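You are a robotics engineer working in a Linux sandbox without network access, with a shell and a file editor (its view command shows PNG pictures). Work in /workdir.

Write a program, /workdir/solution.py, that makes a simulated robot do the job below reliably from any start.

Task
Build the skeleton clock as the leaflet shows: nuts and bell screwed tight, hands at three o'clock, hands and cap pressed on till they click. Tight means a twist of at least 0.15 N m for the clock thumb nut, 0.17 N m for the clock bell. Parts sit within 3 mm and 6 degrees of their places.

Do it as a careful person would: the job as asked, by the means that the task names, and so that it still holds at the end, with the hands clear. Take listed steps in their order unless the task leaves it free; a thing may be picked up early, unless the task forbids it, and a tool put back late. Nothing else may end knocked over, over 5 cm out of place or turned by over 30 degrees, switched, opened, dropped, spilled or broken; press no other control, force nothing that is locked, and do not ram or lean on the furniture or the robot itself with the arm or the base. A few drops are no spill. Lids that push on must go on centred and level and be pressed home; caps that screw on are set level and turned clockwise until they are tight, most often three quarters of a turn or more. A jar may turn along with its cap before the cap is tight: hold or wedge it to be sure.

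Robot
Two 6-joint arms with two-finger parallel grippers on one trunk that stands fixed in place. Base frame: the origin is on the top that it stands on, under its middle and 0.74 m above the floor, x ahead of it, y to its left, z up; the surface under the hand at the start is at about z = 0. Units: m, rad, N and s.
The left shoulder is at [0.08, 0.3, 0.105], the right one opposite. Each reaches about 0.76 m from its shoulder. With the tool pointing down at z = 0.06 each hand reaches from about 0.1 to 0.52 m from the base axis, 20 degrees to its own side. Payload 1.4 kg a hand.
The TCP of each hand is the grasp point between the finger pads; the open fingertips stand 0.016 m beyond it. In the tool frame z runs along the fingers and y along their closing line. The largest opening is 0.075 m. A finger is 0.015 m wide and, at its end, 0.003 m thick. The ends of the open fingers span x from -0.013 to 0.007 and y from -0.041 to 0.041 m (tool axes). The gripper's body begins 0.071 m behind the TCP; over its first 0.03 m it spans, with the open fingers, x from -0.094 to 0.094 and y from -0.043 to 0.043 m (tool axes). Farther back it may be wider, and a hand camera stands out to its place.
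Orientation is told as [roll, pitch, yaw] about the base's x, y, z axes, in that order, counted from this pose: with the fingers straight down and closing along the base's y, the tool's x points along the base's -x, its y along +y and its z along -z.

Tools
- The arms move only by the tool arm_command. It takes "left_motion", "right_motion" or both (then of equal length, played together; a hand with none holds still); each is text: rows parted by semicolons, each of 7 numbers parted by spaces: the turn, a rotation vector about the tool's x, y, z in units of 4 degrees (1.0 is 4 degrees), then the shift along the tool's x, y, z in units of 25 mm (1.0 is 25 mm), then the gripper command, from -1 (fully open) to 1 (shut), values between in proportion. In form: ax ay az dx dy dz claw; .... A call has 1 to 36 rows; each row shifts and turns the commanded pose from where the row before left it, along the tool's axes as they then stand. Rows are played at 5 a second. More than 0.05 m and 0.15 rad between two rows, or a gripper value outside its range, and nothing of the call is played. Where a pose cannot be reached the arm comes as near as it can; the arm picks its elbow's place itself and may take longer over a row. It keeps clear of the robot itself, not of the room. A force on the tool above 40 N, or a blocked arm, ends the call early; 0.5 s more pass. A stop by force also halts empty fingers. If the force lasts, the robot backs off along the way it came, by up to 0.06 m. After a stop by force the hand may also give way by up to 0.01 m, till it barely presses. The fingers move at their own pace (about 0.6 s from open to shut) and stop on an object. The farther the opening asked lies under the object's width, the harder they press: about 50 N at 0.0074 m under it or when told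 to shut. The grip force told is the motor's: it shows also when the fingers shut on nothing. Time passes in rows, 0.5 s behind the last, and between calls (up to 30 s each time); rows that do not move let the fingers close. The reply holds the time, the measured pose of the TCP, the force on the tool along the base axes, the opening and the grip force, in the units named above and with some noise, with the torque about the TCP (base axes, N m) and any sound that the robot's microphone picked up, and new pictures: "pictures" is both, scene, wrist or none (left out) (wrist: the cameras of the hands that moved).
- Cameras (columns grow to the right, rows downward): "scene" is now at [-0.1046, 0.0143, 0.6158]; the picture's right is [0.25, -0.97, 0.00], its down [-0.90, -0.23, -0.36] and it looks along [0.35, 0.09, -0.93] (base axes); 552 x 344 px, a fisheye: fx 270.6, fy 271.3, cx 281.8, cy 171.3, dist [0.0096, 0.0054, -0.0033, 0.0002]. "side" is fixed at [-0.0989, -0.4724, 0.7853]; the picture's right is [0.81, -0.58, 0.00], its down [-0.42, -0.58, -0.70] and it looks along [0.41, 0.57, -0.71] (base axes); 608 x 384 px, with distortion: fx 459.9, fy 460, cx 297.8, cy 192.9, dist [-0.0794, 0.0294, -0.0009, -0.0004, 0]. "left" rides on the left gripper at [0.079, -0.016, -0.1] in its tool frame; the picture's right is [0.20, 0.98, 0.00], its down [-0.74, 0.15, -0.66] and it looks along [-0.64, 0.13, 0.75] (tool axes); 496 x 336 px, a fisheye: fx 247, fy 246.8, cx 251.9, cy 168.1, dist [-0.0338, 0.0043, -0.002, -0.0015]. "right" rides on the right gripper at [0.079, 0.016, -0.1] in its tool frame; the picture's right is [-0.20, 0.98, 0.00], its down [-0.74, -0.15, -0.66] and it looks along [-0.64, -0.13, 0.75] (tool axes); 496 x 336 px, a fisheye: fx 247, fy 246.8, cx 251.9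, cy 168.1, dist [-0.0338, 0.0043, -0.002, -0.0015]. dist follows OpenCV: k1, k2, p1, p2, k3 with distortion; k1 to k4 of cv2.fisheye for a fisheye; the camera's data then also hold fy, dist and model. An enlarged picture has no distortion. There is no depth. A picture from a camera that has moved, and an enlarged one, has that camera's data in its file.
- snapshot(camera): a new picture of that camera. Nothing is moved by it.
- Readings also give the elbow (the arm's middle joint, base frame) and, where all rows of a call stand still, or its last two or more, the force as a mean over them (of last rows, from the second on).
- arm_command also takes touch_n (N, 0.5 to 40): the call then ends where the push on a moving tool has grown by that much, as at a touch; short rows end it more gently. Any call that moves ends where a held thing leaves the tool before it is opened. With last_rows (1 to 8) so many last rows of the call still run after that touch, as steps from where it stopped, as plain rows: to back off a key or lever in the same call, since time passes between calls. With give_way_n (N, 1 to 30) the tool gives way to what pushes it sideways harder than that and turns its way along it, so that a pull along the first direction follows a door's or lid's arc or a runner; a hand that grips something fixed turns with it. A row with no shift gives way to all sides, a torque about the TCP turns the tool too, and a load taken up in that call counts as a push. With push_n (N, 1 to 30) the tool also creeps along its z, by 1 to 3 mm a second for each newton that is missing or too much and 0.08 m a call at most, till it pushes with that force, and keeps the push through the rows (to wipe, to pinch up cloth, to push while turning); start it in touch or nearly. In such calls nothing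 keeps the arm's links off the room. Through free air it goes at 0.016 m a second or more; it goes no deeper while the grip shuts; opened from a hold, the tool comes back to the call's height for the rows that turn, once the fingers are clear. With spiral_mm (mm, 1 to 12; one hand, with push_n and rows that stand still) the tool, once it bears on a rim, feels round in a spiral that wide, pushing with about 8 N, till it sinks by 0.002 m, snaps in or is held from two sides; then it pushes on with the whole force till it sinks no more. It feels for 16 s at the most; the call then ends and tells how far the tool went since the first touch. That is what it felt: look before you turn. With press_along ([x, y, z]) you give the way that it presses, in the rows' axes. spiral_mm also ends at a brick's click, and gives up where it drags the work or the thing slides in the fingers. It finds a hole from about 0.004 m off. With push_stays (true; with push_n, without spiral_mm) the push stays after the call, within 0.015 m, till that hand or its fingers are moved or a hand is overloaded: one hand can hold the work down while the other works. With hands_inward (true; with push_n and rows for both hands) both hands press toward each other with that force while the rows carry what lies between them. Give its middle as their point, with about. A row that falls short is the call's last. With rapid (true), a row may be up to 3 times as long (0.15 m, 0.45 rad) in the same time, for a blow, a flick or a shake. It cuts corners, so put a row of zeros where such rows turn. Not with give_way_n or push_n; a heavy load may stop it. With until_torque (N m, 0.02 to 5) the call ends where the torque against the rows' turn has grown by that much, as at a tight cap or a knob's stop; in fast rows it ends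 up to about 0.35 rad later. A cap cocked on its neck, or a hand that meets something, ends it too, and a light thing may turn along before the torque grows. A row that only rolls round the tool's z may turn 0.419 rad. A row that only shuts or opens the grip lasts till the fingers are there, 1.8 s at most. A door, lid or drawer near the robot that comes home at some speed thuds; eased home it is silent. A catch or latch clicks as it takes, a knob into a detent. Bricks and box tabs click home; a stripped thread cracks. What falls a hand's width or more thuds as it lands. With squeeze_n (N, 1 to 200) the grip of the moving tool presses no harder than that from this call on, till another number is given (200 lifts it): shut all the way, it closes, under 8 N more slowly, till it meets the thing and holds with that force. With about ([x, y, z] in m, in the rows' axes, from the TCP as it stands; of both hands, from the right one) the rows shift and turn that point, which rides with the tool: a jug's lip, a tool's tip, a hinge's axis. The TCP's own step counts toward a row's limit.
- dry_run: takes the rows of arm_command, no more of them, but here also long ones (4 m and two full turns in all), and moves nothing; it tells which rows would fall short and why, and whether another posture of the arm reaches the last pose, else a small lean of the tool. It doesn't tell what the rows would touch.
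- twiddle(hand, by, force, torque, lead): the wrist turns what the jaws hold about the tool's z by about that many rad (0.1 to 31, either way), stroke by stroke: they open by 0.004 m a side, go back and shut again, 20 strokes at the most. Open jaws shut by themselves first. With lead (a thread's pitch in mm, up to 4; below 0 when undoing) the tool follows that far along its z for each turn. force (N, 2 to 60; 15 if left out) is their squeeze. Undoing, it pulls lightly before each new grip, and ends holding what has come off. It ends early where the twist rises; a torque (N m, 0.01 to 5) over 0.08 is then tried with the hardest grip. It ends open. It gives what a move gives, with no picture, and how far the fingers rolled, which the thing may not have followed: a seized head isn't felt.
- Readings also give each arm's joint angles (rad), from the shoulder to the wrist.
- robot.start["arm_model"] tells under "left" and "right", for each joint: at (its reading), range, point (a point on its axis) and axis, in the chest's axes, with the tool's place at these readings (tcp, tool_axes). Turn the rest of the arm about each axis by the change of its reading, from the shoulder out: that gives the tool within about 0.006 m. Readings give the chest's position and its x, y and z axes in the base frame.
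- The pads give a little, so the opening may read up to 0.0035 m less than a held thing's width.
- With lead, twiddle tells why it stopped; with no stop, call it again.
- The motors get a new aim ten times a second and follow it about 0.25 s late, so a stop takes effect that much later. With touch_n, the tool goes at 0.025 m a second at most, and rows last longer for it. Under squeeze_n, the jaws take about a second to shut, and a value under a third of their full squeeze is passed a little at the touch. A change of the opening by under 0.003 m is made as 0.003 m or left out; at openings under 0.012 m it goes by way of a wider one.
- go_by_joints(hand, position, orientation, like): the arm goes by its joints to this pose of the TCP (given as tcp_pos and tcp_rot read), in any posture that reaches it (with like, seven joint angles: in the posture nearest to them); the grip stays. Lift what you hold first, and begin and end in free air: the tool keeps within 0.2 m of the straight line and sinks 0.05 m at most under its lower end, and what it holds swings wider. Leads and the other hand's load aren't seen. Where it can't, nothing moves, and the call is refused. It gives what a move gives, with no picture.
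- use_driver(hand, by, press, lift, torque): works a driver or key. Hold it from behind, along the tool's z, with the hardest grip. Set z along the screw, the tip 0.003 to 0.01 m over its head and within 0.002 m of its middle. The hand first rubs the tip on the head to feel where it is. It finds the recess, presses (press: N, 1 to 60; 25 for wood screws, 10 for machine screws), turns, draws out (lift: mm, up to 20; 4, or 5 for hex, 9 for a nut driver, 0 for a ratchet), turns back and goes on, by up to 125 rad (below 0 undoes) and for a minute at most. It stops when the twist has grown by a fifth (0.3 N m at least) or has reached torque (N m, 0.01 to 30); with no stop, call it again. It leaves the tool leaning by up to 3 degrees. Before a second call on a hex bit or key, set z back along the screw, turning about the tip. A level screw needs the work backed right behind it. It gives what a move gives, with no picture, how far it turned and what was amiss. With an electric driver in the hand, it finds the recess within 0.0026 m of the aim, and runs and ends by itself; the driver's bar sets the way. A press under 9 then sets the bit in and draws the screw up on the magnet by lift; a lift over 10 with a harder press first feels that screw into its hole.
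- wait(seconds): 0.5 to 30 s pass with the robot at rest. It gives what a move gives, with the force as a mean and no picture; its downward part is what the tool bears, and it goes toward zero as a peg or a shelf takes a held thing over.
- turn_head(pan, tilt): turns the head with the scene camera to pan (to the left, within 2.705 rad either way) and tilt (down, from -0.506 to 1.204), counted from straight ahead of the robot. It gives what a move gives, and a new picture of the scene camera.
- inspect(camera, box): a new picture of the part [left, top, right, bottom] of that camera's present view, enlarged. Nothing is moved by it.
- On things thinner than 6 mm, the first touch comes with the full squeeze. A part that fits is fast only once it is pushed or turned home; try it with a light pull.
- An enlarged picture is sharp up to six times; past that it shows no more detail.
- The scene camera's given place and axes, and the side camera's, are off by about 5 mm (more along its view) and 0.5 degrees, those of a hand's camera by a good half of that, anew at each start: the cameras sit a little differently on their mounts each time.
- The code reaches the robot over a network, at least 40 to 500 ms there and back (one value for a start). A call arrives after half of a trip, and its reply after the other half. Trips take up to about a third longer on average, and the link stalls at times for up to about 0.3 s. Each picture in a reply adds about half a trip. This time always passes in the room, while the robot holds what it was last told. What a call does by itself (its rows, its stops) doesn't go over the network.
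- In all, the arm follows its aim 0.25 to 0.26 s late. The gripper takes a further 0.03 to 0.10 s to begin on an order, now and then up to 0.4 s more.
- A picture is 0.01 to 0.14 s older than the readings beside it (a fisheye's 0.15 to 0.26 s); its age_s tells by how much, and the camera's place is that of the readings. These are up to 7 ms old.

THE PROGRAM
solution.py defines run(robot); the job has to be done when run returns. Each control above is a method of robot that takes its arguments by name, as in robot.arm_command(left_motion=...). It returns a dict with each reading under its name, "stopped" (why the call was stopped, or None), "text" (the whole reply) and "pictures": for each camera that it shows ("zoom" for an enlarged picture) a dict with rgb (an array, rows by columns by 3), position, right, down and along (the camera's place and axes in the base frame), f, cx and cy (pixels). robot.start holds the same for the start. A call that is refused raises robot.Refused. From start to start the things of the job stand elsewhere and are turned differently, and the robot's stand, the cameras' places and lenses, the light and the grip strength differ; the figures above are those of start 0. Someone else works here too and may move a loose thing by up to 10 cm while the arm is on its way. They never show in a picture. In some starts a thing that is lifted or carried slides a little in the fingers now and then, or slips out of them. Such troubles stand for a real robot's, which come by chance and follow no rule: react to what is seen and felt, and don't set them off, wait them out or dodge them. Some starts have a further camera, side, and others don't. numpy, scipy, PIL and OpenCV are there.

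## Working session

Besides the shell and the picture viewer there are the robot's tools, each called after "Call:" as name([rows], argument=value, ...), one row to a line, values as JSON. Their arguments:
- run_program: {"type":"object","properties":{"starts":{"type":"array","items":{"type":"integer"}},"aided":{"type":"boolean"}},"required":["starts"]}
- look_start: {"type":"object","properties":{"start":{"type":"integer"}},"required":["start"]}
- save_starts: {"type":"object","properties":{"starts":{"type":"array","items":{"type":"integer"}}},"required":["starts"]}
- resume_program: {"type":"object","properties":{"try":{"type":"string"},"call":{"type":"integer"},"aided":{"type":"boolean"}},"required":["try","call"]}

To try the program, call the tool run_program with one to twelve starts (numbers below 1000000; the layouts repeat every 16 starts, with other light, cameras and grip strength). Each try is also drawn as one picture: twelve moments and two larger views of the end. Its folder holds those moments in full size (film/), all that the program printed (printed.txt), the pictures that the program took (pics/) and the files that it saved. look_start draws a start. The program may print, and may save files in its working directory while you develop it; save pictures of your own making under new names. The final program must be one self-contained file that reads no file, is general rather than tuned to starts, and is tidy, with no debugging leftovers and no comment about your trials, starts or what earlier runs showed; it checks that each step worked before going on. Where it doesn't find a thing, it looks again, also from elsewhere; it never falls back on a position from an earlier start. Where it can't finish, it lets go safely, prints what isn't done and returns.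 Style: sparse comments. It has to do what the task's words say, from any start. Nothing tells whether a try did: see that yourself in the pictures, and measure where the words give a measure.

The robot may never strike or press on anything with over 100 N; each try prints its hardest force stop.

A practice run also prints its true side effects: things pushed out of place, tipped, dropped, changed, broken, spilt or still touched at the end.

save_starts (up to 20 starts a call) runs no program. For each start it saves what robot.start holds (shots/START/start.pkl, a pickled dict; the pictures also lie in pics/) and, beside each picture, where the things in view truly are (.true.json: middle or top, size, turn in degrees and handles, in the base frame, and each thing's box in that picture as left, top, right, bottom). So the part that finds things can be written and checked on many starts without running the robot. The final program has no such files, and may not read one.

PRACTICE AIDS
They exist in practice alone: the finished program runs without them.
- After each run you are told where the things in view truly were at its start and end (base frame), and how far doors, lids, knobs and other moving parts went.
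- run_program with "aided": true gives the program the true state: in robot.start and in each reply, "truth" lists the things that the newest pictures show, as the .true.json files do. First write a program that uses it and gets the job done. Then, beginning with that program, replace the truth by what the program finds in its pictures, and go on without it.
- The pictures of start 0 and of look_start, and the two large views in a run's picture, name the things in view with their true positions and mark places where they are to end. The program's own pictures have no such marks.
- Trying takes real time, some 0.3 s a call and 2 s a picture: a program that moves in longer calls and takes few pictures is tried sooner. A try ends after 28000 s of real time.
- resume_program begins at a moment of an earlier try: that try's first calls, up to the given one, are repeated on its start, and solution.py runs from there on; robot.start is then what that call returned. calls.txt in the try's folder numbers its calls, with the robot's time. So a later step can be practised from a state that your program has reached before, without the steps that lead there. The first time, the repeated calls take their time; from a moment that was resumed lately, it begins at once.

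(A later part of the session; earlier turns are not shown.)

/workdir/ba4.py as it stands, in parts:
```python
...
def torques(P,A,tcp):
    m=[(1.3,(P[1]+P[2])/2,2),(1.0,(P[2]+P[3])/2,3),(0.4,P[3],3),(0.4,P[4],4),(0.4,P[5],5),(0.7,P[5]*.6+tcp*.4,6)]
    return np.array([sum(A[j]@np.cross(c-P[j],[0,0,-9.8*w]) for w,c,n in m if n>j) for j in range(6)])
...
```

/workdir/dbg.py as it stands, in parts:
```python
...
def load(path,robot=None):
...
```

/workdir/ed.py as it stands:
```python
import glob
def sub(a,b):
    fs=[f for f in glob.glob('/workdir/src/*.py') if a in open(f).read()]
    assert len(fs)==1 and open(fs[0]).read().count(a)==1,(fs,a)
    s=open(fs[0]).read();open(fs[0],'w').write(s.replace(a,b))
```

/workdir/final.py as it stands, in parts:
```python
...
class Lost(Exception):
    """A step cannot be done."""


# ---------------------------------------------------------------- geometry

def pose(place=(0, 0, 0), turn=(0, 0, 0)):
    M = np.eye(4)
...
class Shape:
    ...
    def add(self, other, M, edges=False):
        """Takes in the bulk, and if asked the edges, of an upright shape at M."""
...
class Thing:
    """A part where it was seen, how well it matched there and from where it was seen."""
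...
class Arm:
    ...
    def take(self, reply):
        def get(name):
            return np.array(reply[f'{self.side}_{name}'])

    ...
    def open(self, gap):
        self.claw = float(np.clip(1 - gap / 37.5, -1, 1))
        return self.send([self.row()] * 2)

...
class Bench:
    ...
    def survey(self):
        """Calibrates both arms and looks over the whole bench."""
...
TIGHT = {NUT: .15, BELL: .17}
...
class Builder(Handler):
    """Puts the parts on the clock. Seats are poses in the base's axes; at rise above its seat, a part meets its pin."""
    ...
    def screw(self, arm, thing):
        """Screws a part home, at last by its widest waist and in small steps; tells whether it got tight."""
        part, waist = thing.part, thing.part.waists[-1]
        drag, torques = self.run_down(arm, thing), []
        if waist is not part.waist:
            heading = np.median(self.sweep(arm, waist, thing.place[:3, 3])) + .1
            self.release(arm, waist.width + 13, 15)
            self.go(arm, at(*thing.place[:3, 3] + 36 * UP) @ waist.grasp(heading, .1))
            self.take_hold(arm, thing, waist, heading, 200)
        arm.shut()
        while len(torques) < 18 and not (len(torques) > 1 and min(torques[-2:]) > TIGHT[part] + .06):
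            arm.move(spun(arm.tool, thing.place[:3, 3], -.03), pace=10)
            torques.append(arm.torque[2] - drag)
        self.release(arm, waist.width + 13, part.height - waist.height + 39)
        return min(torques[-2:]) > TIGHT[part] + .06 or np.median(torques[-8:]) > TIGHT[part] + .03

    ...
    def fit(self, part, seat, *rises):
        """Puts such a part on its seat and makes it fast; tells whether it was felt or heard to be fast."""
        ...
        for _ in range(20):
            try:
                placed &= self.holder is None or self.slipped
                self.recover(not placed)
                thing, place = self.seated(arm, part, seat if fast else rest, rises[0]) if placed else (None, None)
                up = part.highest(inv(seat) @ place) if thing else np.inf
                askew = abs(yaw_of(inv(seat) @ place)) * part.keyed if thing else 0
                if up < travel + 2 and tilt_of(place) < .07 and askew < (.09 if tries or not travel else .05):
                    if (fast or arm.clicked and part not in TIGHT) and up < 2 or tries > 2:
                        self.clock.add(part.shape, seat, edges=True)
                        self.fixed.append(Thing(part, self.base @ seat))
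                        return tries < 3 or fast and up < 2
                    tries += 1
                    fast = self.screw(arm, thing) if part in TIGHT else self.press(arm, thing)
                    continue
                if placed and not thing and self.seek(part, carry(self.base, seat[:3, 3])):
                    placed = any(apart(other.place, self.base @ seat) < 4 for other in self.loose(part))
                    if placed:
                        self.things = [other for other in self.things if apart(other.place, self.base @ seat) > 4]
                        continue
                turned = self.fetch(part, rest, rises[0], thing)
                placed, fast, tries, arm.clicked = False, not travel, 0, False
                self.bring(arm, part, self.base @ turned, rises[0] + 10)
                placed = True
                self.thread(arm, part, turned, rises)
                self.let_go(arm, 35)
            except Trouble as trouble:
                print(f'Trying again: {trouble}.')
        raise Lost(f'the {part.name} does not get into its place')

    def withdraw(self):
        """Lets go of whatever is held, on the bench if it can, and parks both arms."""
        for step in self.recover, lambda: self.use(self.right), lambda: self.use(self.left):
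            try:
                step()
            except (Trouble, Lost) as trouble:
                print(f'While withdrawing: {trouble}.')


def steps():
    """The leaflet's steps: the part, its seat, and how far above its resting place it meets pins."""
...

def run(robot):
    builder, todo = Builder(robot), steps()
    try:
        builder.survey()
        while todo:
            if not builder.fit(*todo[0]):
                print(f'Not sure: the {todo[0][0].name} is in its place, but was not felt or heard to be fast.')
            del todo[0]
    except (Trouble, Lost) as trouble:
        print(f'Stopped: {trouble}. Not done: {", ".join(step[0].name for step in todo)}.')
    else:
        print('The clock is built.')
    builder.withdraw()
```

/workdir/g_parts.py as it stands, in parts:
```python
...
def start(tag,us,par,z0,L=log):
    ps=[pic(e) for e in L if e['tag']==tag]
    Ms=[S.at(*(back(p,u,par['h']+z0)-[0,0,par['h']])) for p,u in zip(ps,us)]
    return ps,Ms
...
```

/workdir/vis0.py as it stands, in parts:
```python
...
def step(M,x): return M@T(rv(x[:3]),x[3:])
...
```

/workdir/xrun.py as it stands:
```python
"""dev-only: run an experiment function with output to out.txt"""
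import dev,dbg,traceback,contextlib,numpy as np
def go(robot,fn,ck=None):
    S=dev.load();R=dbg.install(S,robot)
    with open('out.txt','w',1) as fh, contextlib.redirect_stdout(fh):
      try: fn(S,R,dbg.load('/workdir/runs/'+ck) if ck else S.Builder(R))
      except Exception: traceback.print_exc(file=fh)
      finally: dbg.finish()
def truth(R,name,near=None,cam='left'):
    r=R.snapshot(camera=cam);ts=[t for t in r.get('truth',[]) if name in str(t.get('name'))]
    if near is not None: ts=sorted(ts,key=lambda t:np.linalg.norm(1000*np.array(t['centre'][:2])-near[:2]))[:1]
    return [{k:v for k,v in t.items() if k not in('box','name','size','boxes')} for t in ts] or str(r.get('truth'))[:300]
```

```bash
cd /workdir; export OMP_NUM_THREADS=1 OPENBLAS_NUM_THREADS=1; cp -r src src_052; cat > /tmp/p.py <<'E'
from ed import sub
sub("""                    if (fast or arm.clicked and part not in TIGHT) and up < 2 or tries > 2:
                        self.clock.add(part.shape, seat, edges=True)
                        self.fixed.append(Thing(part, self.base @ seat))
                        return tries < 3 or fast and up < 2
""","""                    done = fast and up < 2 if part in TIGHT else fast or arm.clicked
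                    if done or tries > 2:
                        self.clock.add(part.shape, seat, edges=True)
                        self.fixed.append(Thing(part, self.base @ seat))
                        return done
""")
sub("""            except Trouble as trouble:
                print(f'Trying again: {trouble}.')""","""            except SETBACKS as trouble:
                print(f'Trying again: {trouble}.')""")
sub("""    \"\"\"A step cannot be done.\"\"\"

""",'''    """A step cannot be done."""


SETBACKS = Trouble, ValueError  # A fit that has nothing to go on raises the latter.

''')
sub("            except (Trouble, Lost) as trouble:\n                print(f'While","            except (Lost, *SETBACKS) as trouble:\n                print(f'While")
sub("""        return min(torques[-2:]) > TIGHT[part] + .06 or np""","""        print(f'The {part.name} has taken a twist of {min(torques[-2:]):.2f} N m.')
        return min(torques[-2:]) > TIGHT[part] + .06 or np""")
s=open('src/h_build.py').read();s=s[:s.index('def run(robot):')]+'''def run(robot):
    builder, todo, doubtful = Builder(robot), steps(), []
    try:
        builder.survey()
        while todo:
            name = todo[0][0].name
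            if builder.fit(*todo[0]):
                print(f'Done: the {name}.')
            else:
                doubtful.append(name)
            del todo[0]
    except (Lost, *SETBACKS) as trouble:
        print(f'Stopped: {trouble}. Not done: {", ".join(step[0].name for step in todo)}.')
    builder.withdraw()
    if doubtful:
        print(f'In place, but not felt or heard to be fast: {", ".join(doubtful)}.')
    elif not todo:
        print('The clock is built.')
'''
open('src/h_build.py','w').write(s)
E
python /tmp/p.py; python build.py final.py; sed -n 1,40p final.py; grep -n "#" final.py | cut -c1-150; grep -n -E "\bforce\b|\.reply" final.py | cut -c1-170; awk 'length>135' final.py | wc -l
```

```text
undefined set()
unused set()
unused attrs {'force', 'reply'}
final.py 2140 lines; longest 145
"""Builds the skeleton clock. Lengths are in mm, angles in rad, poses are 4 x 4 matrices."""
from collections import namedtuple
from copy import copy
from itertools import islice, product

import cv2
import numpy as np
from scipy.ndimage import median_filter
from scipy.optimize import least_squares
from scipy.spatial import cKDTree
from scipy.spatial.distance import cdist

inv, norm, deg = np.linalg.inv, np.linalg.norm, np.radians
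UP = np.array([0., 0., 1.])
DOWN = np.diag([-1., 1., -1., 1.])


class Trouble(Exception):
    """A try at a step did not work."""


class Lost(Exception):
    """A step cannot be done."""


SETBACKS = Trouble, ValueError  # A fit that has nothing to go on raises the latter.


# ---------------------------------------------------------------- geometry

def pose(place=(0, 0, 0), turn=(0, 0, 0)):
    M = np.eye(4)
    M[:3, :3] = cv2.Rodrigues(np.array(turn, float))[0]
    M[:3, 3] = place
    return M


def at(x, y, z=0., yaw=0.):
    return pose((x, y, z), (0, 0, yaw))

26:SETBACKS = Trouble, ValueError  # A fit that has nothing to go on raises the latter.
29:# ---------------------------------------------------------------- geometry
107:# ---------------------------------------------------------------- shapes
454:# ---------------------------------------------------------------- vision
791:# ---------------------------------------------------------------- arms
793:STRETCHED = .68  # With a straighter elbow the force readings mean nothing.
1115:# ---------------------------------------------------------------- the bench
1464:# ---------------------------------------------------------------- picking and placing
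1468:# A way to leave a part at a target, turned any of the ways: its pose there as it is let go, and once it has come to rest.
1844:# ---------------------------------------------------------------- building
793:STRETCHED = .68  # With a straighter elbow the force readings mean nothing.
844:        self.reply, self.q, self.gap = reply, get('joint angles')[self.JOINTS], 1000 * float(get('finger_gap'))
845:        self.force = np.array(reply.get(f'{self.side}_mean force', get('contact_force')))
986:    def feel(self, goal, force=8., within=1.2, early=2.5):
988:        A stop more than early before the goal may be the joints' friction, so it goes on once with more force."""
993:            stopped = self.move(goal, pace=5, touch_n=force * harder)
2043:        for force in 10, 15, 20, 25, 30, None:
2046:            if force:
2047:                arm.send([arm.row()] * 10, push_n=force, press_along=[float(k) for k in -arm.tool[2, :3]])
9
```

```bash
cd /workdir; sed -n 1,23p src/b_shapes.py; sed -n 38,50p src/b_shapes.py; sed -n 86,106p src/b_shapes.py; tail -6 src/b_shapes.py; grep -n "def lean_of" -A3 final.py; python - <<'E'
import re
t=open('/workdir/final.py').read()
print([t[:m.start()].count('\n') for m in re.finditer(r'\n\n\n\n',t)],[t[:m.start()].count('\n') for m in re.finditer(r'[^\n]\n\n(class |def |# ---)',t)])
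E
```

```text
# ---------------------------------------------------------------- shapes

class Shape:
    """A thing's edges (point, tangent, is it a printed line), its turned walls and its solid bulk."""

    def __init__(self, step=1.):
        self.step = step
        self.edges = np.zeros((0, 7))
        self.walls = np.zeros((0, 6))
        self.rods = np.zeros((0, 5))
        self.blocks = np.zeros((0, 6))
        self.domes = []

    def spread(self, length, least):
        n = max(least, int(length / self.step))
        return (np.arange(n) + .5) / n

    def ring(self, r, z, x=0., y=0., printed=False):
        a = 2 * np.pi * self.spread(2 * np.pi * min(r, 3.5 * r ** .5), 20)
        c, s, one = np.cos(a), np.sin(a), np.ones_like(a)
        self.edges = np.vstack([self.edges, np.c_[x + r * c, y + r * s, z * one, -s, c, 0 * one, printed * one]])
        return self


    def wall(self, profile, x=0., y=0.):
        for (r0, z0), (r1, z1) in zip(profile, profile[1:]):
            t = self.spread(np.hypot(r1 - r0, z1 - z0), 2)
            one = np.ones_like(t)
            rows = np.c_[x * one, y * one, r0 + t * (r1 - r0), z0 + t * (z1 - z0), (z1 - z0) * one, (r0 - r1) * one]
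            self.walls = np.vstack([self.walls, rows])
        return self

    def rod(self, r, z0, z1, x=0., y=0.):
        self.rods = np.vstack([self.rods, [x, y, r, z0, z1]])
        return self

                for z in np.linspace(z0, z1, int((z1 - z0) / 10) + 2) if ring == r else (z1,):
                    points.append(np.c_[x + ring * np.cos(a), y + ring * np.sin(a), z + 0 * a])
        for x0, y0, _, x1, y1, z in self.blocks:
            x, y = np.meshgrid(np.linspace(x0, x1, int((x1 - x0) / 7) + 2), np.linspace(y0, y1, int((y1 - y0) / 7) + 2))
            points.append(np.c_[x.ravel(), y.ravel(), np.full(x.size, z)])
        return np.vstack(points)

    def hides(self, points, eye):
        """Which points have some of this shape between them and the eye."""
        ray = (eye - points)[:, None] + 1e-9
        points = points[:, None]
        x, y, r, z0, z1 = self.rods.T
        a, b = (z0 + .15 - points[..., 2]) / ray[..., 2], (z1 - .15 - points[..., 2]) / ray[..., 2]
        t0, t1 = np.maximum(np.minimum(a, b), 0), np.minimum(np.maximum(a, b), 1)
        qx, qy = points[..., 0] - x, points[..., 1] - y
        t = np.clip(-(qx * ray[..., 0] + qy * ray[..., 1]) / (ray[..., :2] ** 2).sum(2), t0, np.maximum(t0, t1))
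        hidden = ((t1 > t0) & (np.hypot(qx + t * ray[..., 0], qy + t * ray[..., 1]) < r - .1)).any(1)
        a, b = (self.blocks[:, :3] + .1 - points) / ray, (self.blocks[:, 3:] - .1 - points) / ray
        t0, t1 = np.maximum(np.minimum(a, b).max(2), 0), np.minimum(np.maximum(a, b).min(2), 1)
        return hidden | (t1 > t0).any(1)

            M = at(*middle, np.arctan2(ray[1], ray[0])) @ pose(turn=(0, np.arccos(ray[2]), 0))
            rows.append(np.c_[carry(M, half[:, :3]), half[:, 3:6] @ M[:3, :3].T, half[:, 6]])
        rows = np.vstack(rows)
        return rows[~self.hides(rows[:, :3], eye)]


98:def lean_of(tool):
99-    return np.arctan2(-tool[2, 0], -tool[2, 2])
100-
101-
[] [28, 106, 453]
```

```bash
cd /workdir; export OMP_NUM_THREADS=1 OPENBLAS_NUM_THREADS=1; python - <<'E'
from ed import sub
sub("""        self.reply, self.q, self.gap = reply, get('joint angles')[self.JOINTS], 1000 * float(get('finger_gap'))
        self.force = np.array(reply.get(f'{self.side}_mean force', get('contact_force')))
        self.torque = get('wrist_torque')
""","""        self.q, self.gap, self.torque = get('joint angles')[self.JOINTS], 1000 * float(get('finger_gap')), get('wrist_torque')
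        self.reply, self.force = reply, np.array(reply.get(f'{self.side}_mean force', get('contact_force')))  #DBG
""")
sub("""self.take(self.robot.wait(seconds=1))
        self.mount""","""self.take(self.robot.wait(seconds=1))
        self.mount""")
sub("""STRETCHED = .68  # With a straighter elbow the force readings mean nothing.""","""STRETCHED = .68  # The elbow is kept bent, since a straight arm cannot reckon forces.""")
E
python build.py solution.py; grep -c -E "DBG|dbg|open\(['\"]|pickle|import os" solution.py; grep -n "print(" solution.py | cut -c1-140; (cd /tmp; python -c "
import runpy,pickle;d=runpy.run_path('/workdir/solution.py')
class R: start=pickle.load(open('/workdir/shots/0/start.pkl','rb'))
b=d['Builder'](R);print(b.left.gap,len(d['steps']()))"); timeout 300 python sim.py 052_start120 052_start121 | cut -c1-700; cp solution.py tidy_v1.py
```

```text
undefined set()
unused set()
unused attrs set()
solution.py 2138 lines; longest 145
0
1547:            print(f'Searching for the {part.name}.')
2021:        print(f'The {part.name} has taken a twist of {min(torques[-2:]):.2f} N m.')
2100:                print(f'Trying again: {trouble}.')
2109:                print(f'While withdrawing: {trouble}.')
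2128:                print(f'Done: the {name}.')
2133:        print(f'Stopped: {trouble}. Not done: {", ".join(step[0].name for step in todo)}.')
2136:        print(f'In place, but not felt or heard to be fast: {", ".join(doubtful)}.')
2138:        print('The clock is built.')
75.0 19
052_start120 bar:L.10/.93 | bra:L.25/.93 | cop:L.10/.93 | esc:L.10/1.00 | anc:L.18/.97 | pil:L.25/.94 | pil:L.25/.85 | pil:L.40/.76 | pil:L.10/.66 put101 L.24/.99 put90 L.70/.98 put11 L.18/.95 | fro:L.25/.72 | thu:L.18/.92 sw35 | thu:L.10/.93 sw35 | thu:L-.35/.72 sw35 | thu:R-.20/.97 put L-.05/.91 sw35 | bel:L.32/.93 sw35 sw14 | dia:R.10/.98 put L.18/.97 | hou:R-.05/.95 put L-.20/.94 | min:R.10/.94 put L.18/.92 | cap:R-.05/1.00 put L.10/.61
052_start121 bar:L.18/.96 | bra:L-.05/.95 | cop:L.10/1.00 | esc:L-.20/.69 | anc:L.25/1.00 | pil:L-.35/.29 | pil:L.25/.97 | pil:L.25/.89 | pil:L.25/.92 | fro:L.25/.65 | thu:L.25/.99 sw31 | thu:L.25/.82 sw35 | thu:L.10/.94 sw35 | thu:L.32/.68 sw35 | bel:L.25/.98 sw35 sw14 | dia:R.10/.92 put L.18/.99 | hou:R.10/.97 put L.25/.84 | min:R.10/.93 put L.25/.98 | cap:FAIL Lost('the cap is not to be found')
```

```bash
cd /workdir && wc -l solution.py && cmp solution.py tidy_v1.py && echo same && ls runs | tail -8 && head -c 1500 solution.py
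```

```text
2138 solution.py
same
051_start102
051_start103
051_start104
051_start115
052_start108
052_start109
052_start120
052_start121
"""Builds the skeleton clock. Lengths are in mm, angles in rad, poses are 4 x 4 matrices."""
from collections import namedtuple
from copy import copy
from itertools import islice, product

import cv2
import numpy as np
from scipy.ndimage import median_filter
from scipy.optimize import least_squares
from scipy.spatial import cKDTree
from scipy.spatial.distance import cdist

inv, norm, deg = np.linalg.inv, np.linalg.norm, np.radians
UP = np.array([0., 0., 1.])
DOWN = np.diag([-1., 1., -1., 1.])


class Trouble(Exception):
    """A try at a step did not work."""


class Lost(Exception):
    """A step cannot be done."""


SETBACKS = Trouble, ValueError  # A fit that has nothing to go on raises the latter.


# ---------------------------------------------------------------- geometry

def pose(place=(0, 0, 0), turn=(0, 0, 0)):
    M = np.eye(4)
    M[:3, :3] = cv2.Rodrigues(np.array(turn, float))[0]
    M[:3, 3] = place
    return M


def at(x, y, z=0., yaw=0.):
    return pose((x, y, z), (0, 0, yaw))


def raised(M, by):
    return at(0, 0, by) @ M


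def axes_pose(place, x, y, z):
    u, _, v = np.linalg.svd(np.array([x, y, z], float).T)
    M = pose(place)
    M[:3, :3] = u @ v
    return M


def turn_of(M):
    return cv2.Rodrigues(np.ascontiguousarray(M[:3, :3]))[0].ravel()


def twist(M):
    return np.r_[M[:3, 3], turn_of(M)]


def carry(M, points):
    return np.asarray(points) @ M[:3, :3].T + M[:3, 3]


def wrap(angle):
    return (angle + np.pi) % (2 * np.pi) - np.pi


def
```

Call:
run_program(starts=[1022,1011,1018,1023])

```text
start 1022: the program ran to its end; ended at 2529 s after 1006 calls; force stops 0; side effects: none; picture: runs/053_start1022/film.png
truly, at the start (base frame, m): spring barrel middle [0.361, 0.244, 0.018], turned -89.0 degrees; large brass wheel middle [0.467, 0.213, 0.017], turned -82.0 degrees; copper wheel middle [0.147, 0.187, 0.019], turned 0.0 degrees; steel escape wheel middle [0.15, 0.295, 0.021], turned -158.0 degrees; blue anchor middle [0.463, 0.521, 0.021], turned 175.0 degrees; clock pillar middle [0.287, 0.414, 0.032], turned -153.0 degrees; clock pillar middle [0.292, 0.466, 0.022], turned 65.0 degrees; clock pillar middle [0.158, 0.46, 0.022], turned 102.0 degrees; clock pillar middle [0.17, -0.026, 0.022], turned -21.0 degrees; front plate middle [0.394, -0.112, 0.014], turned -76.0 degrees; enamel clock face middle [0.438, -0.304, 0.009], turned -175.0 degrees; clock thumb nut middle [0.251, -0.041, 0.007], turned 102.0 degrees; clock thumb nut middle [0.189, -0.125, 0.007], turned -4.0 degrees; clock thumb nut middle [0.231, -0.113, 0.007], turned 175.0 degrees; clock thumb nut middle [0.115, -0.187, 0.007], turned -169.0 degrees; short hour hand middle [0.261, -0.29, 0.005], turned -123.0 degrees
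truly, at the end (base frame, m): spring barrel middle [0.253, 0.081, 0.033], turned 120.0 degrees; large brass wheel middle [0.295, 0.08, 0.042], turned 143.0 degrees; copper wheel middle [0.322, 0.052, 0.044], turned -22.0 degrees; steel escape wheel middle [0.288, 0.228, 0.025], turned -177.0 degrees; blue anchor middle [0.463, 0.521, 0.021], turned 175.0 degrees; clock pillar middle [0.287, 0.414, 0.032], turned -153.0 degrees; clock pillar middle [0.292, 0.466, 0.022], turned 65.0 degrees; clock pillar middle [0.158, 0.46, 0.022], turned 102.0 degrees; clock pillar middle [0.17, -0.026, 0.022], turned -21.0 degrees; front plate middle [0.394, -0.112, 0.014], turned -76.0 degrees; enamel clock face middle [0.438, -0.304, 0.009], turned -175.0 degrees; clock thumb nut middle [0.251, -0.041, 0.007], turned 102.0 degrees; clock thumb nut middle [0.189, -0.125, 0.007], turned -4.0 degrees; clock thumb nut middle [0.231, -0.113, 0.007], turned 175.0 degrees; clock thumb nut middle [0.115, -0.187, 0.007], turned -169.0 degrees; short hour hand middle [0.261, -0.29, 0.005], turned -123.0 degrees
Done: the barrel.
Done: the brass wheel.
Done: the copper wheel.
Trying again: stopped in row 9 (left hand): the held thing left the tool; the commanded pose is now the measured one.
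Searching for the escape wheel.
Searching for the escape wheel.
Searching for the escape wheel.
Searching for the escape wheel.
Searching for the escape wheel.
Searching for the escape wheel.
Stopped: the escape wheel is not to be found. Not done: escape wheel, anchor, pillar, pillar, pillar, pillar, front plate, thumb nut, thumb nut, thumb nut, thumb nut, bell, dial, hour hand, minute hand, cap.

start 1011: the program ran to its end; ended at 3725 s after 1998 calls; force stops 0; side effects: none; picture: runs/053_start1011/film.png
truly, at the start (base frame, m): spring barrel middle [0.363, 0.442, 0.018], turned 140.0 degrees; large brass wheel middle [0.446, 0.336, 0.027], turned -58.0 degrees; copper wheel middle [0.158, 0.318, 0.019], turned 79.0 degrees; steel escape wheel middle [0.178, 0.513, 0.021], turned -100.0 degrees; blue anchor middle [0.118, 0.182, 0.021], turned 65.0 degrees; clock pillar middle [0.252, 0.34, 0.032], turned -96.0 degrees; clock pillar middle [0.439, 0.254, 0.022], turned -130.0 degrees; clock pillar middle [0.343, 0.35, 0.032], turned -69.0 degrees; clock pillar middle [0.343, 0.27, 0.008], turned 0.0 degrees; front plate middle [0.356, -0.048, 0.014], turned -94.0 degrees; enamel clock face middle [0.431, -0.261, 0.01], turned -172.0 degrees; clock thumb nut middle [0.22, -0.031, 0.007], turned 130.0 degrees; clock thumb nut middle [0.057, 0.079, 0.007], turned 124.0 degrees; clock thumb nut middle [0.228, -0.196, 0.007], turned -115.0 degrees; clock thumb nut middle [0.116, -0.159, 0.007], turned -32.0 degrees; short hour hand middle [0.212, -0.08, 0.005], turned 12.0 degrees
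truly, at the end (base frame, m): spring barrel middle [0.252, 0.131, 0.033], turned -25.0 degrees; large brass wheel middle [0.295, 0.131, 0.042], turned -145.0 degrees; copper wheel middle [0.322, 0.103, 0.044], turned -89.0 degrees; steel escape wheel middle [0.344, 0.13, 0.046], turned 81.0 degrees; blue anchor middle [0.368, 0.13, 0.046], turned -90.0 degrees; clock pillar middle [0.38, 0.075, 0.047], turned 125.0 degrees; clock pillar middle [0.23, 0.075, 0.047], turned 85.0 degrees; clock pillar middle [0.38, 0.186, 0.047], turned 171.0 degrees; clock pillar middle [0.23, 0.185, 0.047], turned -82.0 degrees; front plate middle [0.305, 0.13, 0.07], turned -90.0 degrees; enamel clock face middle [0.296, 0.13, 0.074], turned -90.0 degrees; clock thumb nut middle [0.38, 0.185, 0.079], turned 54.0 degrees; clock thumb nut middle [0.38, 0.075, 0.079], turned 169.0 degrees; clock thumb nut middle [0.23, 0.185, 0.079], turned 22.0 degrees; clock thumb nut middle [0.23, 0.075, 0.079], turned -77.0 degrees; short hour hand middle [0.295, 0.119, 0.088], turned -90.0 degrees
Done: the barrel.
Done: the brass wheel.
Done: the copper wheel.
Done: the escape wheel.
Done: the anchor.
Done: the pillar.
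Done: the pillar.
Done: the pillar.
Done: the pillar.
Done: the front plate.
The thumb nut has taken a twist of 0.28 N m.
Done: the thumb nut.
The thumb nut has taken a twist of 0.31 N m.
Done: the thumb nut.
The thumb nut has taken a twist of 0.26 N m.
Done: the thumb nut.
The thumb nut has taken a twist of 0.28 N m.
Done: the thumb nut.
The bell has taken a twist of 0.28 N m.
Done: the bell.
Done: the dial.
Done: the hour hand.
Done: the minute hand.
Searching for the cap.
Searching for the cap.
Done: the cap.
The clock is built.

start 1018: the program ran to its end; ended at 3037 s after 1623 calls; force stops 0; side effects: none; picture: runs/053_start1018/film.png
truly, at the start (base frame, m): spring barrel middle [0.363, 0.451, 0.018], turned -58.0 degrees; large brass wheel middle [0.616, 0.495, 0.017], turned 88.0 degrees; copper wheel middle [0.155, 0.456, 0.019], turned -164.0 degrees; steel escape wheel middle [0.02, 0.557, 0.021], turned -62.0 degrees; blue anchor middle [0.392, 0.049, 0.019], turned 157.0 degrees; clock pillar middle [0.236, 0.483, 0.032], turned 47.0 degrees; clock pillar middle [0.523, 0.556, 0.022], turned -112.0 degrees; clock pillar middle [0.463, 0.342, 0.022], turned -11.0 degrees; clock pillar middle [0.492, 0.137, 0.022], turned 86.0 degrees; front plate middle [0.374, 0.052, 0.014], turned -90.0 degrees; enamel clock face middle [0.438, -0.092, 0.015], turned -86.0 degrees; clock thumb nut middle [0.147, 0.193, 0.007], turned 112.0 degrees; clock thumb nut middle [0.187, 0.092, 0.007], turned -132.0 degrees; clock thumb nut middle [0.12, 0.018, 0.007], turned -13.0 degrees; clock thumb nut middle [0.187, 0.011, 0.007], turned -6.0 degrees; short hour hand middle [0.246, -0.033, 0.005], turned 143.0 degrees
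truly, at the end (base frame, m): spring barrel middle [0.252, 0.23, 0.033], turned -104.0 degrees; large brass wheel middle [0.295, 0.23, 0.042], turned 155.0 degrees; copper wheel middle [0.322, 0.203, 0.044], turned 56.0 degrees; steel escape wheel middle [0.344, 0.23, 0.046], turned 145.0 degrees; blue anchor middle [0.367, 0.23, 0.046], turned -90.0 degrees; clock pillar middle [0.38, 0.175, 0.047], turned -83.0 degrees; clock pillar middle [0.23, 0.285, 0.047], turned -123.0 degrees; clock pillar middle [0.38, 0.285, 0.047], turned -157.0 degrees; clock pillar middle [0.23, 0.175, 0.047], turned 129.0 degrees; front plate middle [0.305, 0.23, 0.07], turned -90.0 degrees; enamel clock face middle [0.295, 0.23, 0.074], turned -89.0 degrees; clock thumb nut middle [0.38, 0.175, 0.079], turned 86.0 degrees; clock thumb nut middle [0.38, 0.285, 0.079], turned -74.0 degrees; clock thumb nut middle [0.23, 0.175, 0.079], turned -86.0 degrees; clock thumb nut middle [0.23, 0.285, 0.079], turned 34.0 degrees; short hour hand middle [0.295, 0.219, 0.088], turned -87.0 degrees
Done: the barrel.
Done: the brass wheel.
Done: the copper wheel.
Done: the escape wheel.
Trying again: the anchor lies otherwise than it seemed.
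Done: the anchor.
Done: the pillar.
Done: the pillar.
Done: the pillar.
Done: the pillar.
Done: the front plate.
The thumb nut has taken a twist of 0.24 N m.
Done: the thumb nut.
The thumb nut has taken a twist of 0.34 N m.
Done: the thumb nut.
The thumb nut has taken a twist of 0.27 N m.
Done: the thumb nut.
The thumb nut has taken a twist of 0.23 N m.
Done: the thumb nut.
The bell has taken a twist of 0.25 N m.
Done: the bell.
Done: the dial.
Done: the hour hand.
Done: the minute hand.
Done: the cap.
The clock is built.

start 1023: the program ran to its end; ended at 3083 s after 1810 calls; force stops 0; side effects: none; picture: runs/053_start1023/film.png
truly, at the start (base frame, m): spring barrel middle [0.297, 0.589, 0.018], turned -81.0 degrees; large brass wheel middle [0.136, 0.417, 0.017], turned -156.0 degrees; copper wheel middle [0.393, 0.43, 0.029], turned 120.0 degrees; steel escape wheel middle [0.098, 0.56, 0.021], turned -145.0 degrees; blue anchor middle [0.254, 0.384, 0.031], turned 126.0 degrees; clock pillar middle [0.377, 0.566, 0.032], turned 105.0 degrees; clock pillar middle [0.154, 0.513, 0.022], turned -39.0 degrees; clock pillar middle [0.376, 0.507, 0.032], turned 141.0 degrees; clock pillar middle [0.321, 0.509, 0.032], turned -162.0 degrees; front plate middle [0.38, 0.045, 0.014], turned -90.0 degrees; enamel clock face middle [0.407, -0.149, 0.012], turned -7.0 degrees; clock thumb nut middle [0.143, 0.083, 0.007], turned -17.0 degrees; clock thumb nut middle [0.234, 0.038, 0.007], turned -10.0 degrees; clock thumb nut middle [0.169, 0.017, 0.007], turned -179.0 degrees; clock thumb nut middle [0.15, -0.049, 0.007], turned -91.0 degrees; short hour hand middle [0.243, -0.062, 0.005], turned -129.0 degrees
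truly, at the end (base frame, m): spring barrel middle [0.252, 0.231, 0.033], turned -142.0 degrees; large brass wheel middle [0.295, 0.23, 0.042], turned -172.0 degrees; copper wheel middle [0.322, 0.203, 0.044], turned 145.0 degrees; steel escape wheel middle [0.344, 0.23, 0.046], turned 64.0 degrees; blue anchor middle [0.368, 0.23, 0.046], turned -90.0 degrees; clock pillar middle [0.231, 0.285, 0.047], turned 15.0 degrees; clock pillar middle [0.38, 0.175, 0.047], turned -172.0 degrees; clock pillar middle [0.23, 0.175, 0.047], turned -4.0 degrees; clock pillar middle [0.381, 0.285, 0.047], turned 110.0 degrees; front plate middle [0.306, 0.23, 0.07], turned -90.0 degrees; enamel clock face middle [0.295, 0.23, 0.074], turned -90.0 degrees; clock thumb nut middle [0.38, 0.175, 0.079], turned 45.0 degrees; clock thumb nut middle [0.23, 0.175, 0.079], turned 17.0 degrees; clock thumb nut middle [0.38, 0.285, 0.079], turned -77.0 degrees; clock thumb nut middle [0.23, 0.285, 0.079], turned -150.0 degrees; short hour hand middle [0.295, 0.219, 0.088], turned -89.0 degrees
Done: the barrel.
Done: the brass wheel.
Trying again: the copper wheel has turned in the fingers.
Done: the copper wheel.
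Done: the escape wheel.
Searching for the anchor.
Searching for the anchor.
Searching for the anchor.
Done: the anchor.
Done: the pillar.
Done: the pillar.
Done: the pillar.
Done: the pillar.
Done: the front plate.
The thumb nut has taken a twist of 0.25 N m.
Done: the thumb nut.
The thumb nut has taken a twist of 0.26 N m.
Done: the thumb nut.
The thumb nut has taken a twist of 0.26 N m.
Done: the thumb nut.
The thumb nut has taken a twist of 0.28 N m.
Done: the thumb nut.
The bell has taken a twist of 0.29 N m.
Done: the bell.
Trying again: there is no clear way.
Done: the dial.
Done: the hour hand.
Done: the minute hand.
Done: the cap.
The clock is built.
```

```bash
cd /workdir && ls runs/053_start1022 runs/053_start1022/film | head -40; ls runs/053_start1022/pics | wc -l; grep -n "left the tool" runs/053_start1022/calls.txt | head; tail -3 runs/053_start1022/calls.txt | cut -c1-300
```

```text
runs/053_start1022:
calls.txt
film
film.png
pics
printed.txt
solution.py

runs/053_start1022/film:
00_0s.png
01_41s.png
02_122s.png
03_186s.png
04_292s.png
05_668s.png
06_830s.png
07_1138s.png
08_1403s.png
09_1732s.png
10_2380s.png
11_2529s.png
670
1004 2522.9 s inspect
1005 2525.4 s dry_run
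1006 2528.8 s arm_command
```

View /workdir/runs/053_start1022/film.png

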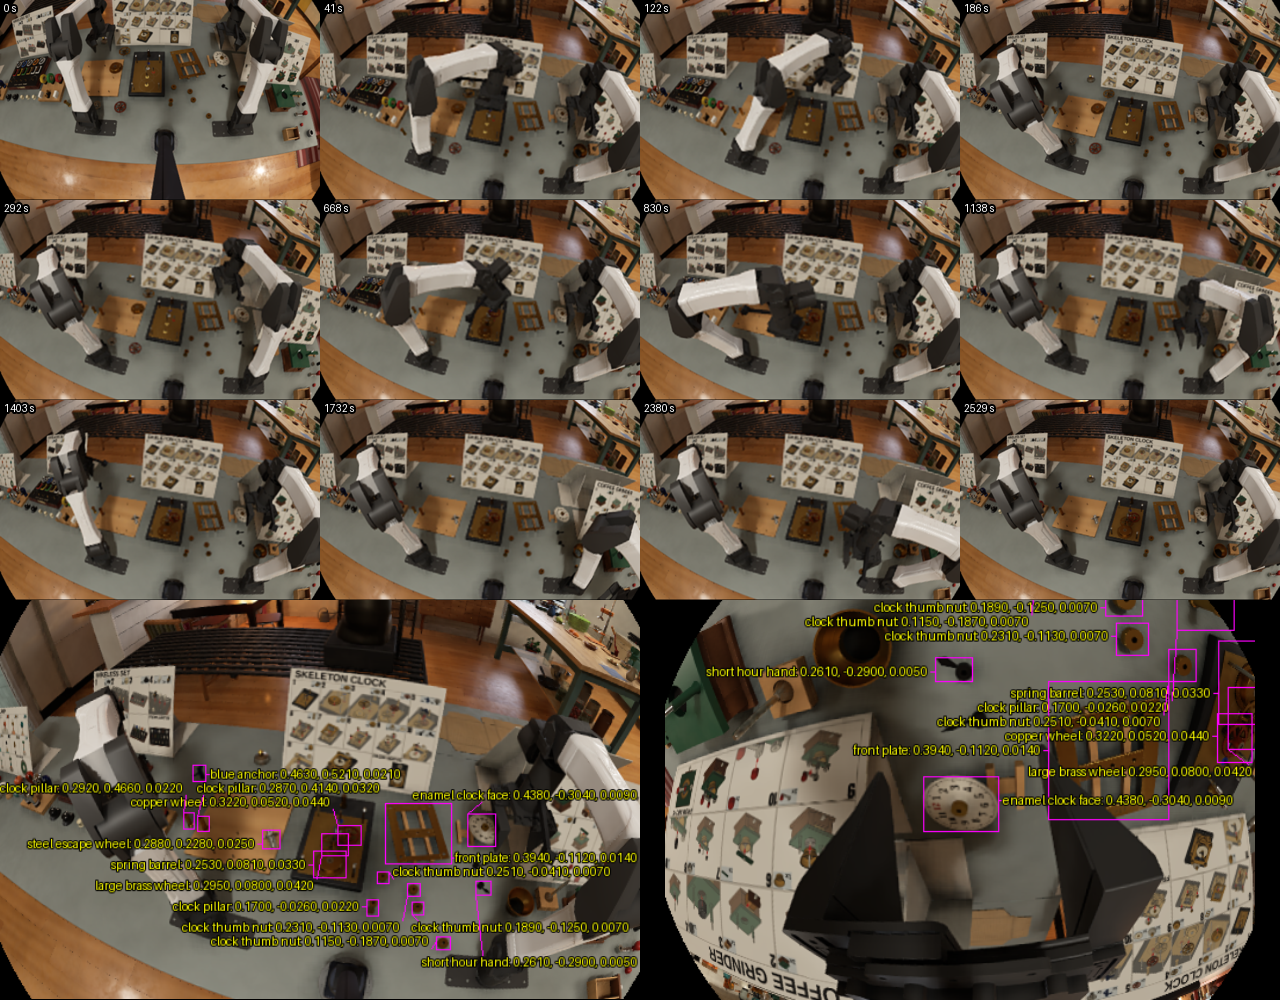

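```bash
cd /workdir && cat src/d_vision.py
```

```text
# ---------------------------------------------------------------- vision

def coloured(name, colours):
    """Whether colours, given relative to the bench's grey, can be those of that stuff."""
    r, g, b = np.moveaxis(colours, -1, 0)
    light = r + g + b + .02
    warmth, yellow = (r - b) / light, (g - b) / (abs(r - b) + .01)
    return (light > 5.5) | {'brass': (warmth > .17) & (yellow > .35), 'copper': (warmth > .12) & (yellow < .44),
                            'blue': (warmth < -.06) & (light < 1.3) | (warmth < -.2), 'black': (abs(warmth) < .25) & (light < 1.4),
                            'steel': (abs(warmth) < .2) & (light > .7)}[name]


class Picture:
    """An enlarged (pinhole) picture, the camera's pose and the things that may block its view."""

    def __init__(self, shot, camera, screens=()):
        self.image = cv2.GaussianBlur(shot['rgb'].astype(np.float32), (0, 0), .8)
        self.f, self.middle = shot['f'], np.array([shot['cx'], shot['cy']])
        self.size = np.array(self.image.shape[1::-1])
        self.camera, self.screens = camera, list(screens)
        self.maps, self.grey = {}, np.median(self.image[::8, ::8], (0, 1))

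    def pixels(self, points):
        return self.middle + self.f * points[..., :2] / np.maximum(points[..., 2:], 1)

    def edges_of(self, shape, M, screens=(), clip=True):
        """Points on the shape's visible edges, their pixels, the edges' normals there and their kinds."""
        eye = self.camera[:3, 3]
        rows = shape.outline(carry(inv(M), eye))
        view = inv(self.camera) @ M
        pixels = self.pixels(carry(view, rows[:, :3]))
        if clip:
            keep = self.visible(carry(M, rows[:, :3]), screens)
            rows, pixels = rows[keep], pixels[keep]
        along = self.pixels(carry(view, rows[:, :3] + .01 * rows[:, 3:6])) - pixels
        normals = along[:, ::-1] * (-1, 1) / (norm(along, axis=1)[:, None] + 1e-12)
        return rows[:, :3], pixels, normals, rows[:, 6] > 0

    def inside(self, points, margin=0):
        seen = carry(inv(self.camera), points)
        pixels = self.pixels(seen)
        return (seen[:, 2] > 30) & (pixels > margin).all(1) & (pixels < self.size - 1 - margin).all(1)

    def visible(self, points, screens=()):
        keep = self.inside(points, 4)
        for screen, place in self.screens + list(screens):
            back = inv(place)
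            keep[keep] = ~screen.hides(carry(back, points[keep]), carry(back, self.camera[:3, 3]))
        return keep

    def colours(self, points):
        pixels = self.pixels(carry(inv(self.camera), points)).astype(np.float32)
        return cv2.remap(self.image, pixels[None], None, cv2.INTER_LINEAR, borderMode=cv2.BORDER_REPLICATE)[0]

    def shows(self, colour, points, radius):
        """Which points have some of that colour within radius of them."""
        if colour not in self.maps:
            self.maps[colour] = cv2.distanceTransform(np.uint8(~coloured(colour, self.image[::4, ::4] / self.grey)), cv2.DIST_L2, 3)
        seen = carry(inv(self.camera), points)
        x, y = (self.pixels(seen).clip(0, self.size - 1) // 4).astype(int).T
        return self.maps[colour][y, x] < radius * self.f / seen[:, 2] / 4

    def edge_maps(self, shrink):
        """For eight directions, how much a shrunk copy looks like an edge of that direction near each pixel."""
        if shrink not in self.maps:
            small = cv2.resize(self.image, None, fx=1 / shrink, fy=1 / shrink, interpolation=cv2.INTER_AREA)
            gx, gy = (cv2.Sobel(small, -1, *k) for k in ((1, 0), (0, 1)))
            a, b = (gx * gx - gy * gy).sum(2), 2 * (gx * gy).sum(2)
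            size = np.hypot(a, b) + 1e-6
            strength = np.clip(np.sqrt(size) / (.55 * cv2.blur(small.mean(2), (5, 5)) + 22) - .15, 0, 1)
            maps = [strength * np.maximum(a * np.cos(k) + b * np.sin(k), 0) ** 2 / size ** 2 for k in np.arange(8) * np.pi / 4]
            maps = np.array([cv2.GaussianBlur(m.astype(np.float32), (0, 0), .7) for m in maps])
            maps -= .7 * cv2.GaussianBlur(maps.mean(0), (0, 0), 2)
            self.maps[shrink] = np.pad(maps, ((0, 0), (1, 1), (1, 1)))
        return self.maps[shrink]

    def scan(self, shape, stance, spots, step):
        """How well the shape's edges match when it is shifted from stance to each spot; step is their spacing."""
        scores = np.zeros(len(spots))
        view = inv(self.camera)
        distance = norm(spots.mean(0) - self.camera[:3, 3])
        cells = np.floor((spots[:, :2] - spots[:, :2].min(0)) / (.25 * distance)) @ (1, 1000)
        for cell in np.unique(cells):
            group = spots[cells == cell]
            M = at(*group.mean(0)) @ stance
            points, pixels, normals, _ = self.edges_of(shape, M, clip=False)
            if len(points) < 12:
                continue
            bins = np.round(np.arctan2(normals[:, 1], normals[:, 0]) * 8 / np.pi).astype(int) % 8
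            scale = self.f / carry(view, M[:3, 3])[2]
            distinct = np.sort(np.unique(np.c_[pixels // (2.5 * scale), (bins + 1) // 2 % 4] @ (4, 4000, 1), return_index=True)[1])
            points, bins = (values[distinct[::len(distinct) // 70 + 1]] for values in (points, bins))
            shrink = 2 ** max(0., np.round(2 * np.log2(.55 * step * scale)) / 2)
            maps = self.edge_maps(shrink)
            seen = carry(view @ stance, points).astype(np.float32) + (group @ view[:3, :3].T).astype(np.float32)[:, None]
            x, y = ((seen[..., k] / seen[..., 2].clip(1) * float(self.f / shrink) + float((self.middle[k] + .5) / shrink + 1))
                    .clip(0, maps.shape[2 - k] - 1).astype(np.int32) for k in (0, 1))
            scores[cells == cell] = maps[bins, y, x].mean(1) * min(1, 2.2 - 2.2 * abs(np.exp(.25j * np.pi * bins).mean()))
        return scores

    def registered(self, shape, place):
        """A copy whose camera is shifted, by no more than its pose is in doubt, so that the shape shows at place."""
        view, shifts = copy(self), grid((0, 0), 4.5, 1.5) @ self.camera[:3, :3].T
        view.camera = at(*-shifts[(self.scan(shape, place, shifts, 1.5) - .02 * norm(shifts, axis=1)).argmax()]) @ self.camera
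        return view

    def snap(self, pixels, normals, printed, reach):
        """How far along each normal the nearest clear edge lies, and how clear it is."""
        steps = np.arange(-np.ceil(reach) - 3, np.ceil(reach) + 3.1, .5)
        spots = pixels[:, None] + normals[:, None] * steps[:, None]
        aside = normals[:, None, ::-1] * (-1.5, 1.5)
        strip = sum(cv2.remap(self.image, (spots + k * aside).astype(np.float32), None, cv2.INTER_LINEAR,
                              borderMode=cv2.BORDER_REPLICATE) for k in (-1, 0, 1)) / 3
        step = norm(strip[:, 7:-5] - strip[:, 5:-7], axis=2)
        line = (strip[:, 2:-10] + strip[:, 10:-2] - 2 * strip[:, 6:-6]).mean(2)
        strength = np.where(printed[:, None], line, step)
        clear = (strength / (.018 * strip[:, 6:-6].mean(2) + 1.6))[:, 1:-1]
        steps = steps[7:-7]
        peak = (strength[:, 1:-1] >= strength[:, :-2]) & (strength[:, 1:-1] > strength[:, 2:])
        merit = np.where(peak, np.sqrt(abs(clear)) * np.exp(-(steps / reach) ** 2), 0) * (clear > .5)
        n, i = np.arange(len(pixels)), merit.argmax(1)
        a, b, c = strength[n, i], strength[n, i + 1], strength[n, i + 2]
        offset = steps[i] + .25 * np.clip((a - c) / np.minimum(a - 2 * b + c, -1e-6), -1, 1)
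        return offset, np.clip(clear[n, i] - .5, 0, 1) * (merit[n, i] > 0)


class Fit:
    """A shape's pose as fitted to the edges in pictures. doubt is that of the guess: mm and rad, in its axes.
    score is the share of its edges that match, weakest that share among the edges of the worst direction."""

    def __init__(self, shape, guess, pictures, doubt, reach=2., screens=(), start=None):
        M = guess if start is None else start
        prior = np.diag(np.array(doubt, float) ** -2)
        self.score = self.weakest = self.count = 0
        for share in (1, 1, .7, .5, .35, .2, .1, 0):
            found = [self.match(picture, shape, M, reach * share, screens) for picture in pictures]
            found = [f for f in found if f]
            if not found:
                break
            for _ in range(3):
                slopes, misses, clear, slack = map(np.concatenate, zip(*[self.misses(M, *f) for f in found]))
                weights = clear / (1 + (misses / slack) ** 2) ** 2 / slack ** 2 * min(1, 150 / len(clear))
                change = np.linalg.solve(slopes.T * weights @ slopes + prior,
                                         slopes.T @ (weights * misses) - prior @ twist(inv(guess) @ M))
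                M = M @ pose(change[:3], change[3:])
            marks, (nx, ny) = clear * np.exp(-(misses / slack) ** 2), np.vstack([f[2] for f in found]).T
            ways = np.round(np.arctan2(ny, nx) * 4 / np.pi).astype(int) % 4
            self.score, self.count = marks.mean(), len(marks)
            self.weakest = ((np.bincount(ways, marks, 4) + 1) / (np.bincount(ways, minlength=4) + 3)).min()
        self.pose = M

    @staticmethod
    def match(picture, shape, M, reach, screens):
        points, pixels, normals, printed = picture.edges_of(shape, M, screens)
        if len(points) < 12:
            return None
        scale = picture.f / np.median(carry(inv(picture.camera) @ M, points)[:, 2])
        slack = np.hypot(.9, scale * np.hypot(.1, .6 * reach))
        offsets, clear = picture.snap(pixels, normals, printed, max(2 * slack / 1.2, 2))
        return picture, points, normals, (pixels * normals).sum(1) + offsets, clear, np.full(len(clear), slack)

    @staticmethod
    def misses(M, picture, points, normals, targets, clear, slack):
        view = inv(picture.camera) @ M
        seen = carry(view, points)
        pull = np.c_[normals, -(normals * seen[:, :2]).sum(1) / seen[:, 2]] * picture.f / seen[:, 2:] @ view[:3, :3]
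        return np.c_[pull, np.cross(points, pull)], targets - (picture.pixels(seen) * normals).sum(1), clear, slack


def best_of(fits):
    return max(fits, key=lambda fit: fit.score)


def grid(middle, span, step):
    x, y = np.meshgrid(*[np.arange(-k, k + step / 2, step) for k in np.broadcast_to(span, 2)])
    return np.c_[x.ravel() + middle[0], y.ravel() + middle[1], np.zeros(x.size)]


def best_places(picture, shape, stances, spots, step, count, spacing=8., part=None):
    """The best matching poses of the shape, some way apart, among all stances at all spots; a part's colour counts too."""
    scores = np.array([picture.scan(shape, stance, spots, step) for stance in stances])
    for row, stance in zip(scores, stances if part else ()):
        good = row > .1
        patches = spots[good, None] + carry(stance, part.patch[::len(part.patch) // 5])
        row[good] *= .5 + .5 * picture.shows(part.colour, patches.reshape(-1, 3), 1.5).reshape(patches.shape[:2]).mean(1)
    turns, places = np.array(stances)[:, :3, :3], []
    for _ in range(count):
        k, i = np.unravel_index(scores.argmax(), scores.shape)
        if scores[k, i] > 0:
            places.append((scores[k, i], at(*spots[i]) @ stances[k]))
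        scores[np.ix_(norm(turns - turns[k], axis=(1, 2)) < .35, norm(spots - spots[i], axis=1) < spacing)] = 0
    return places
```

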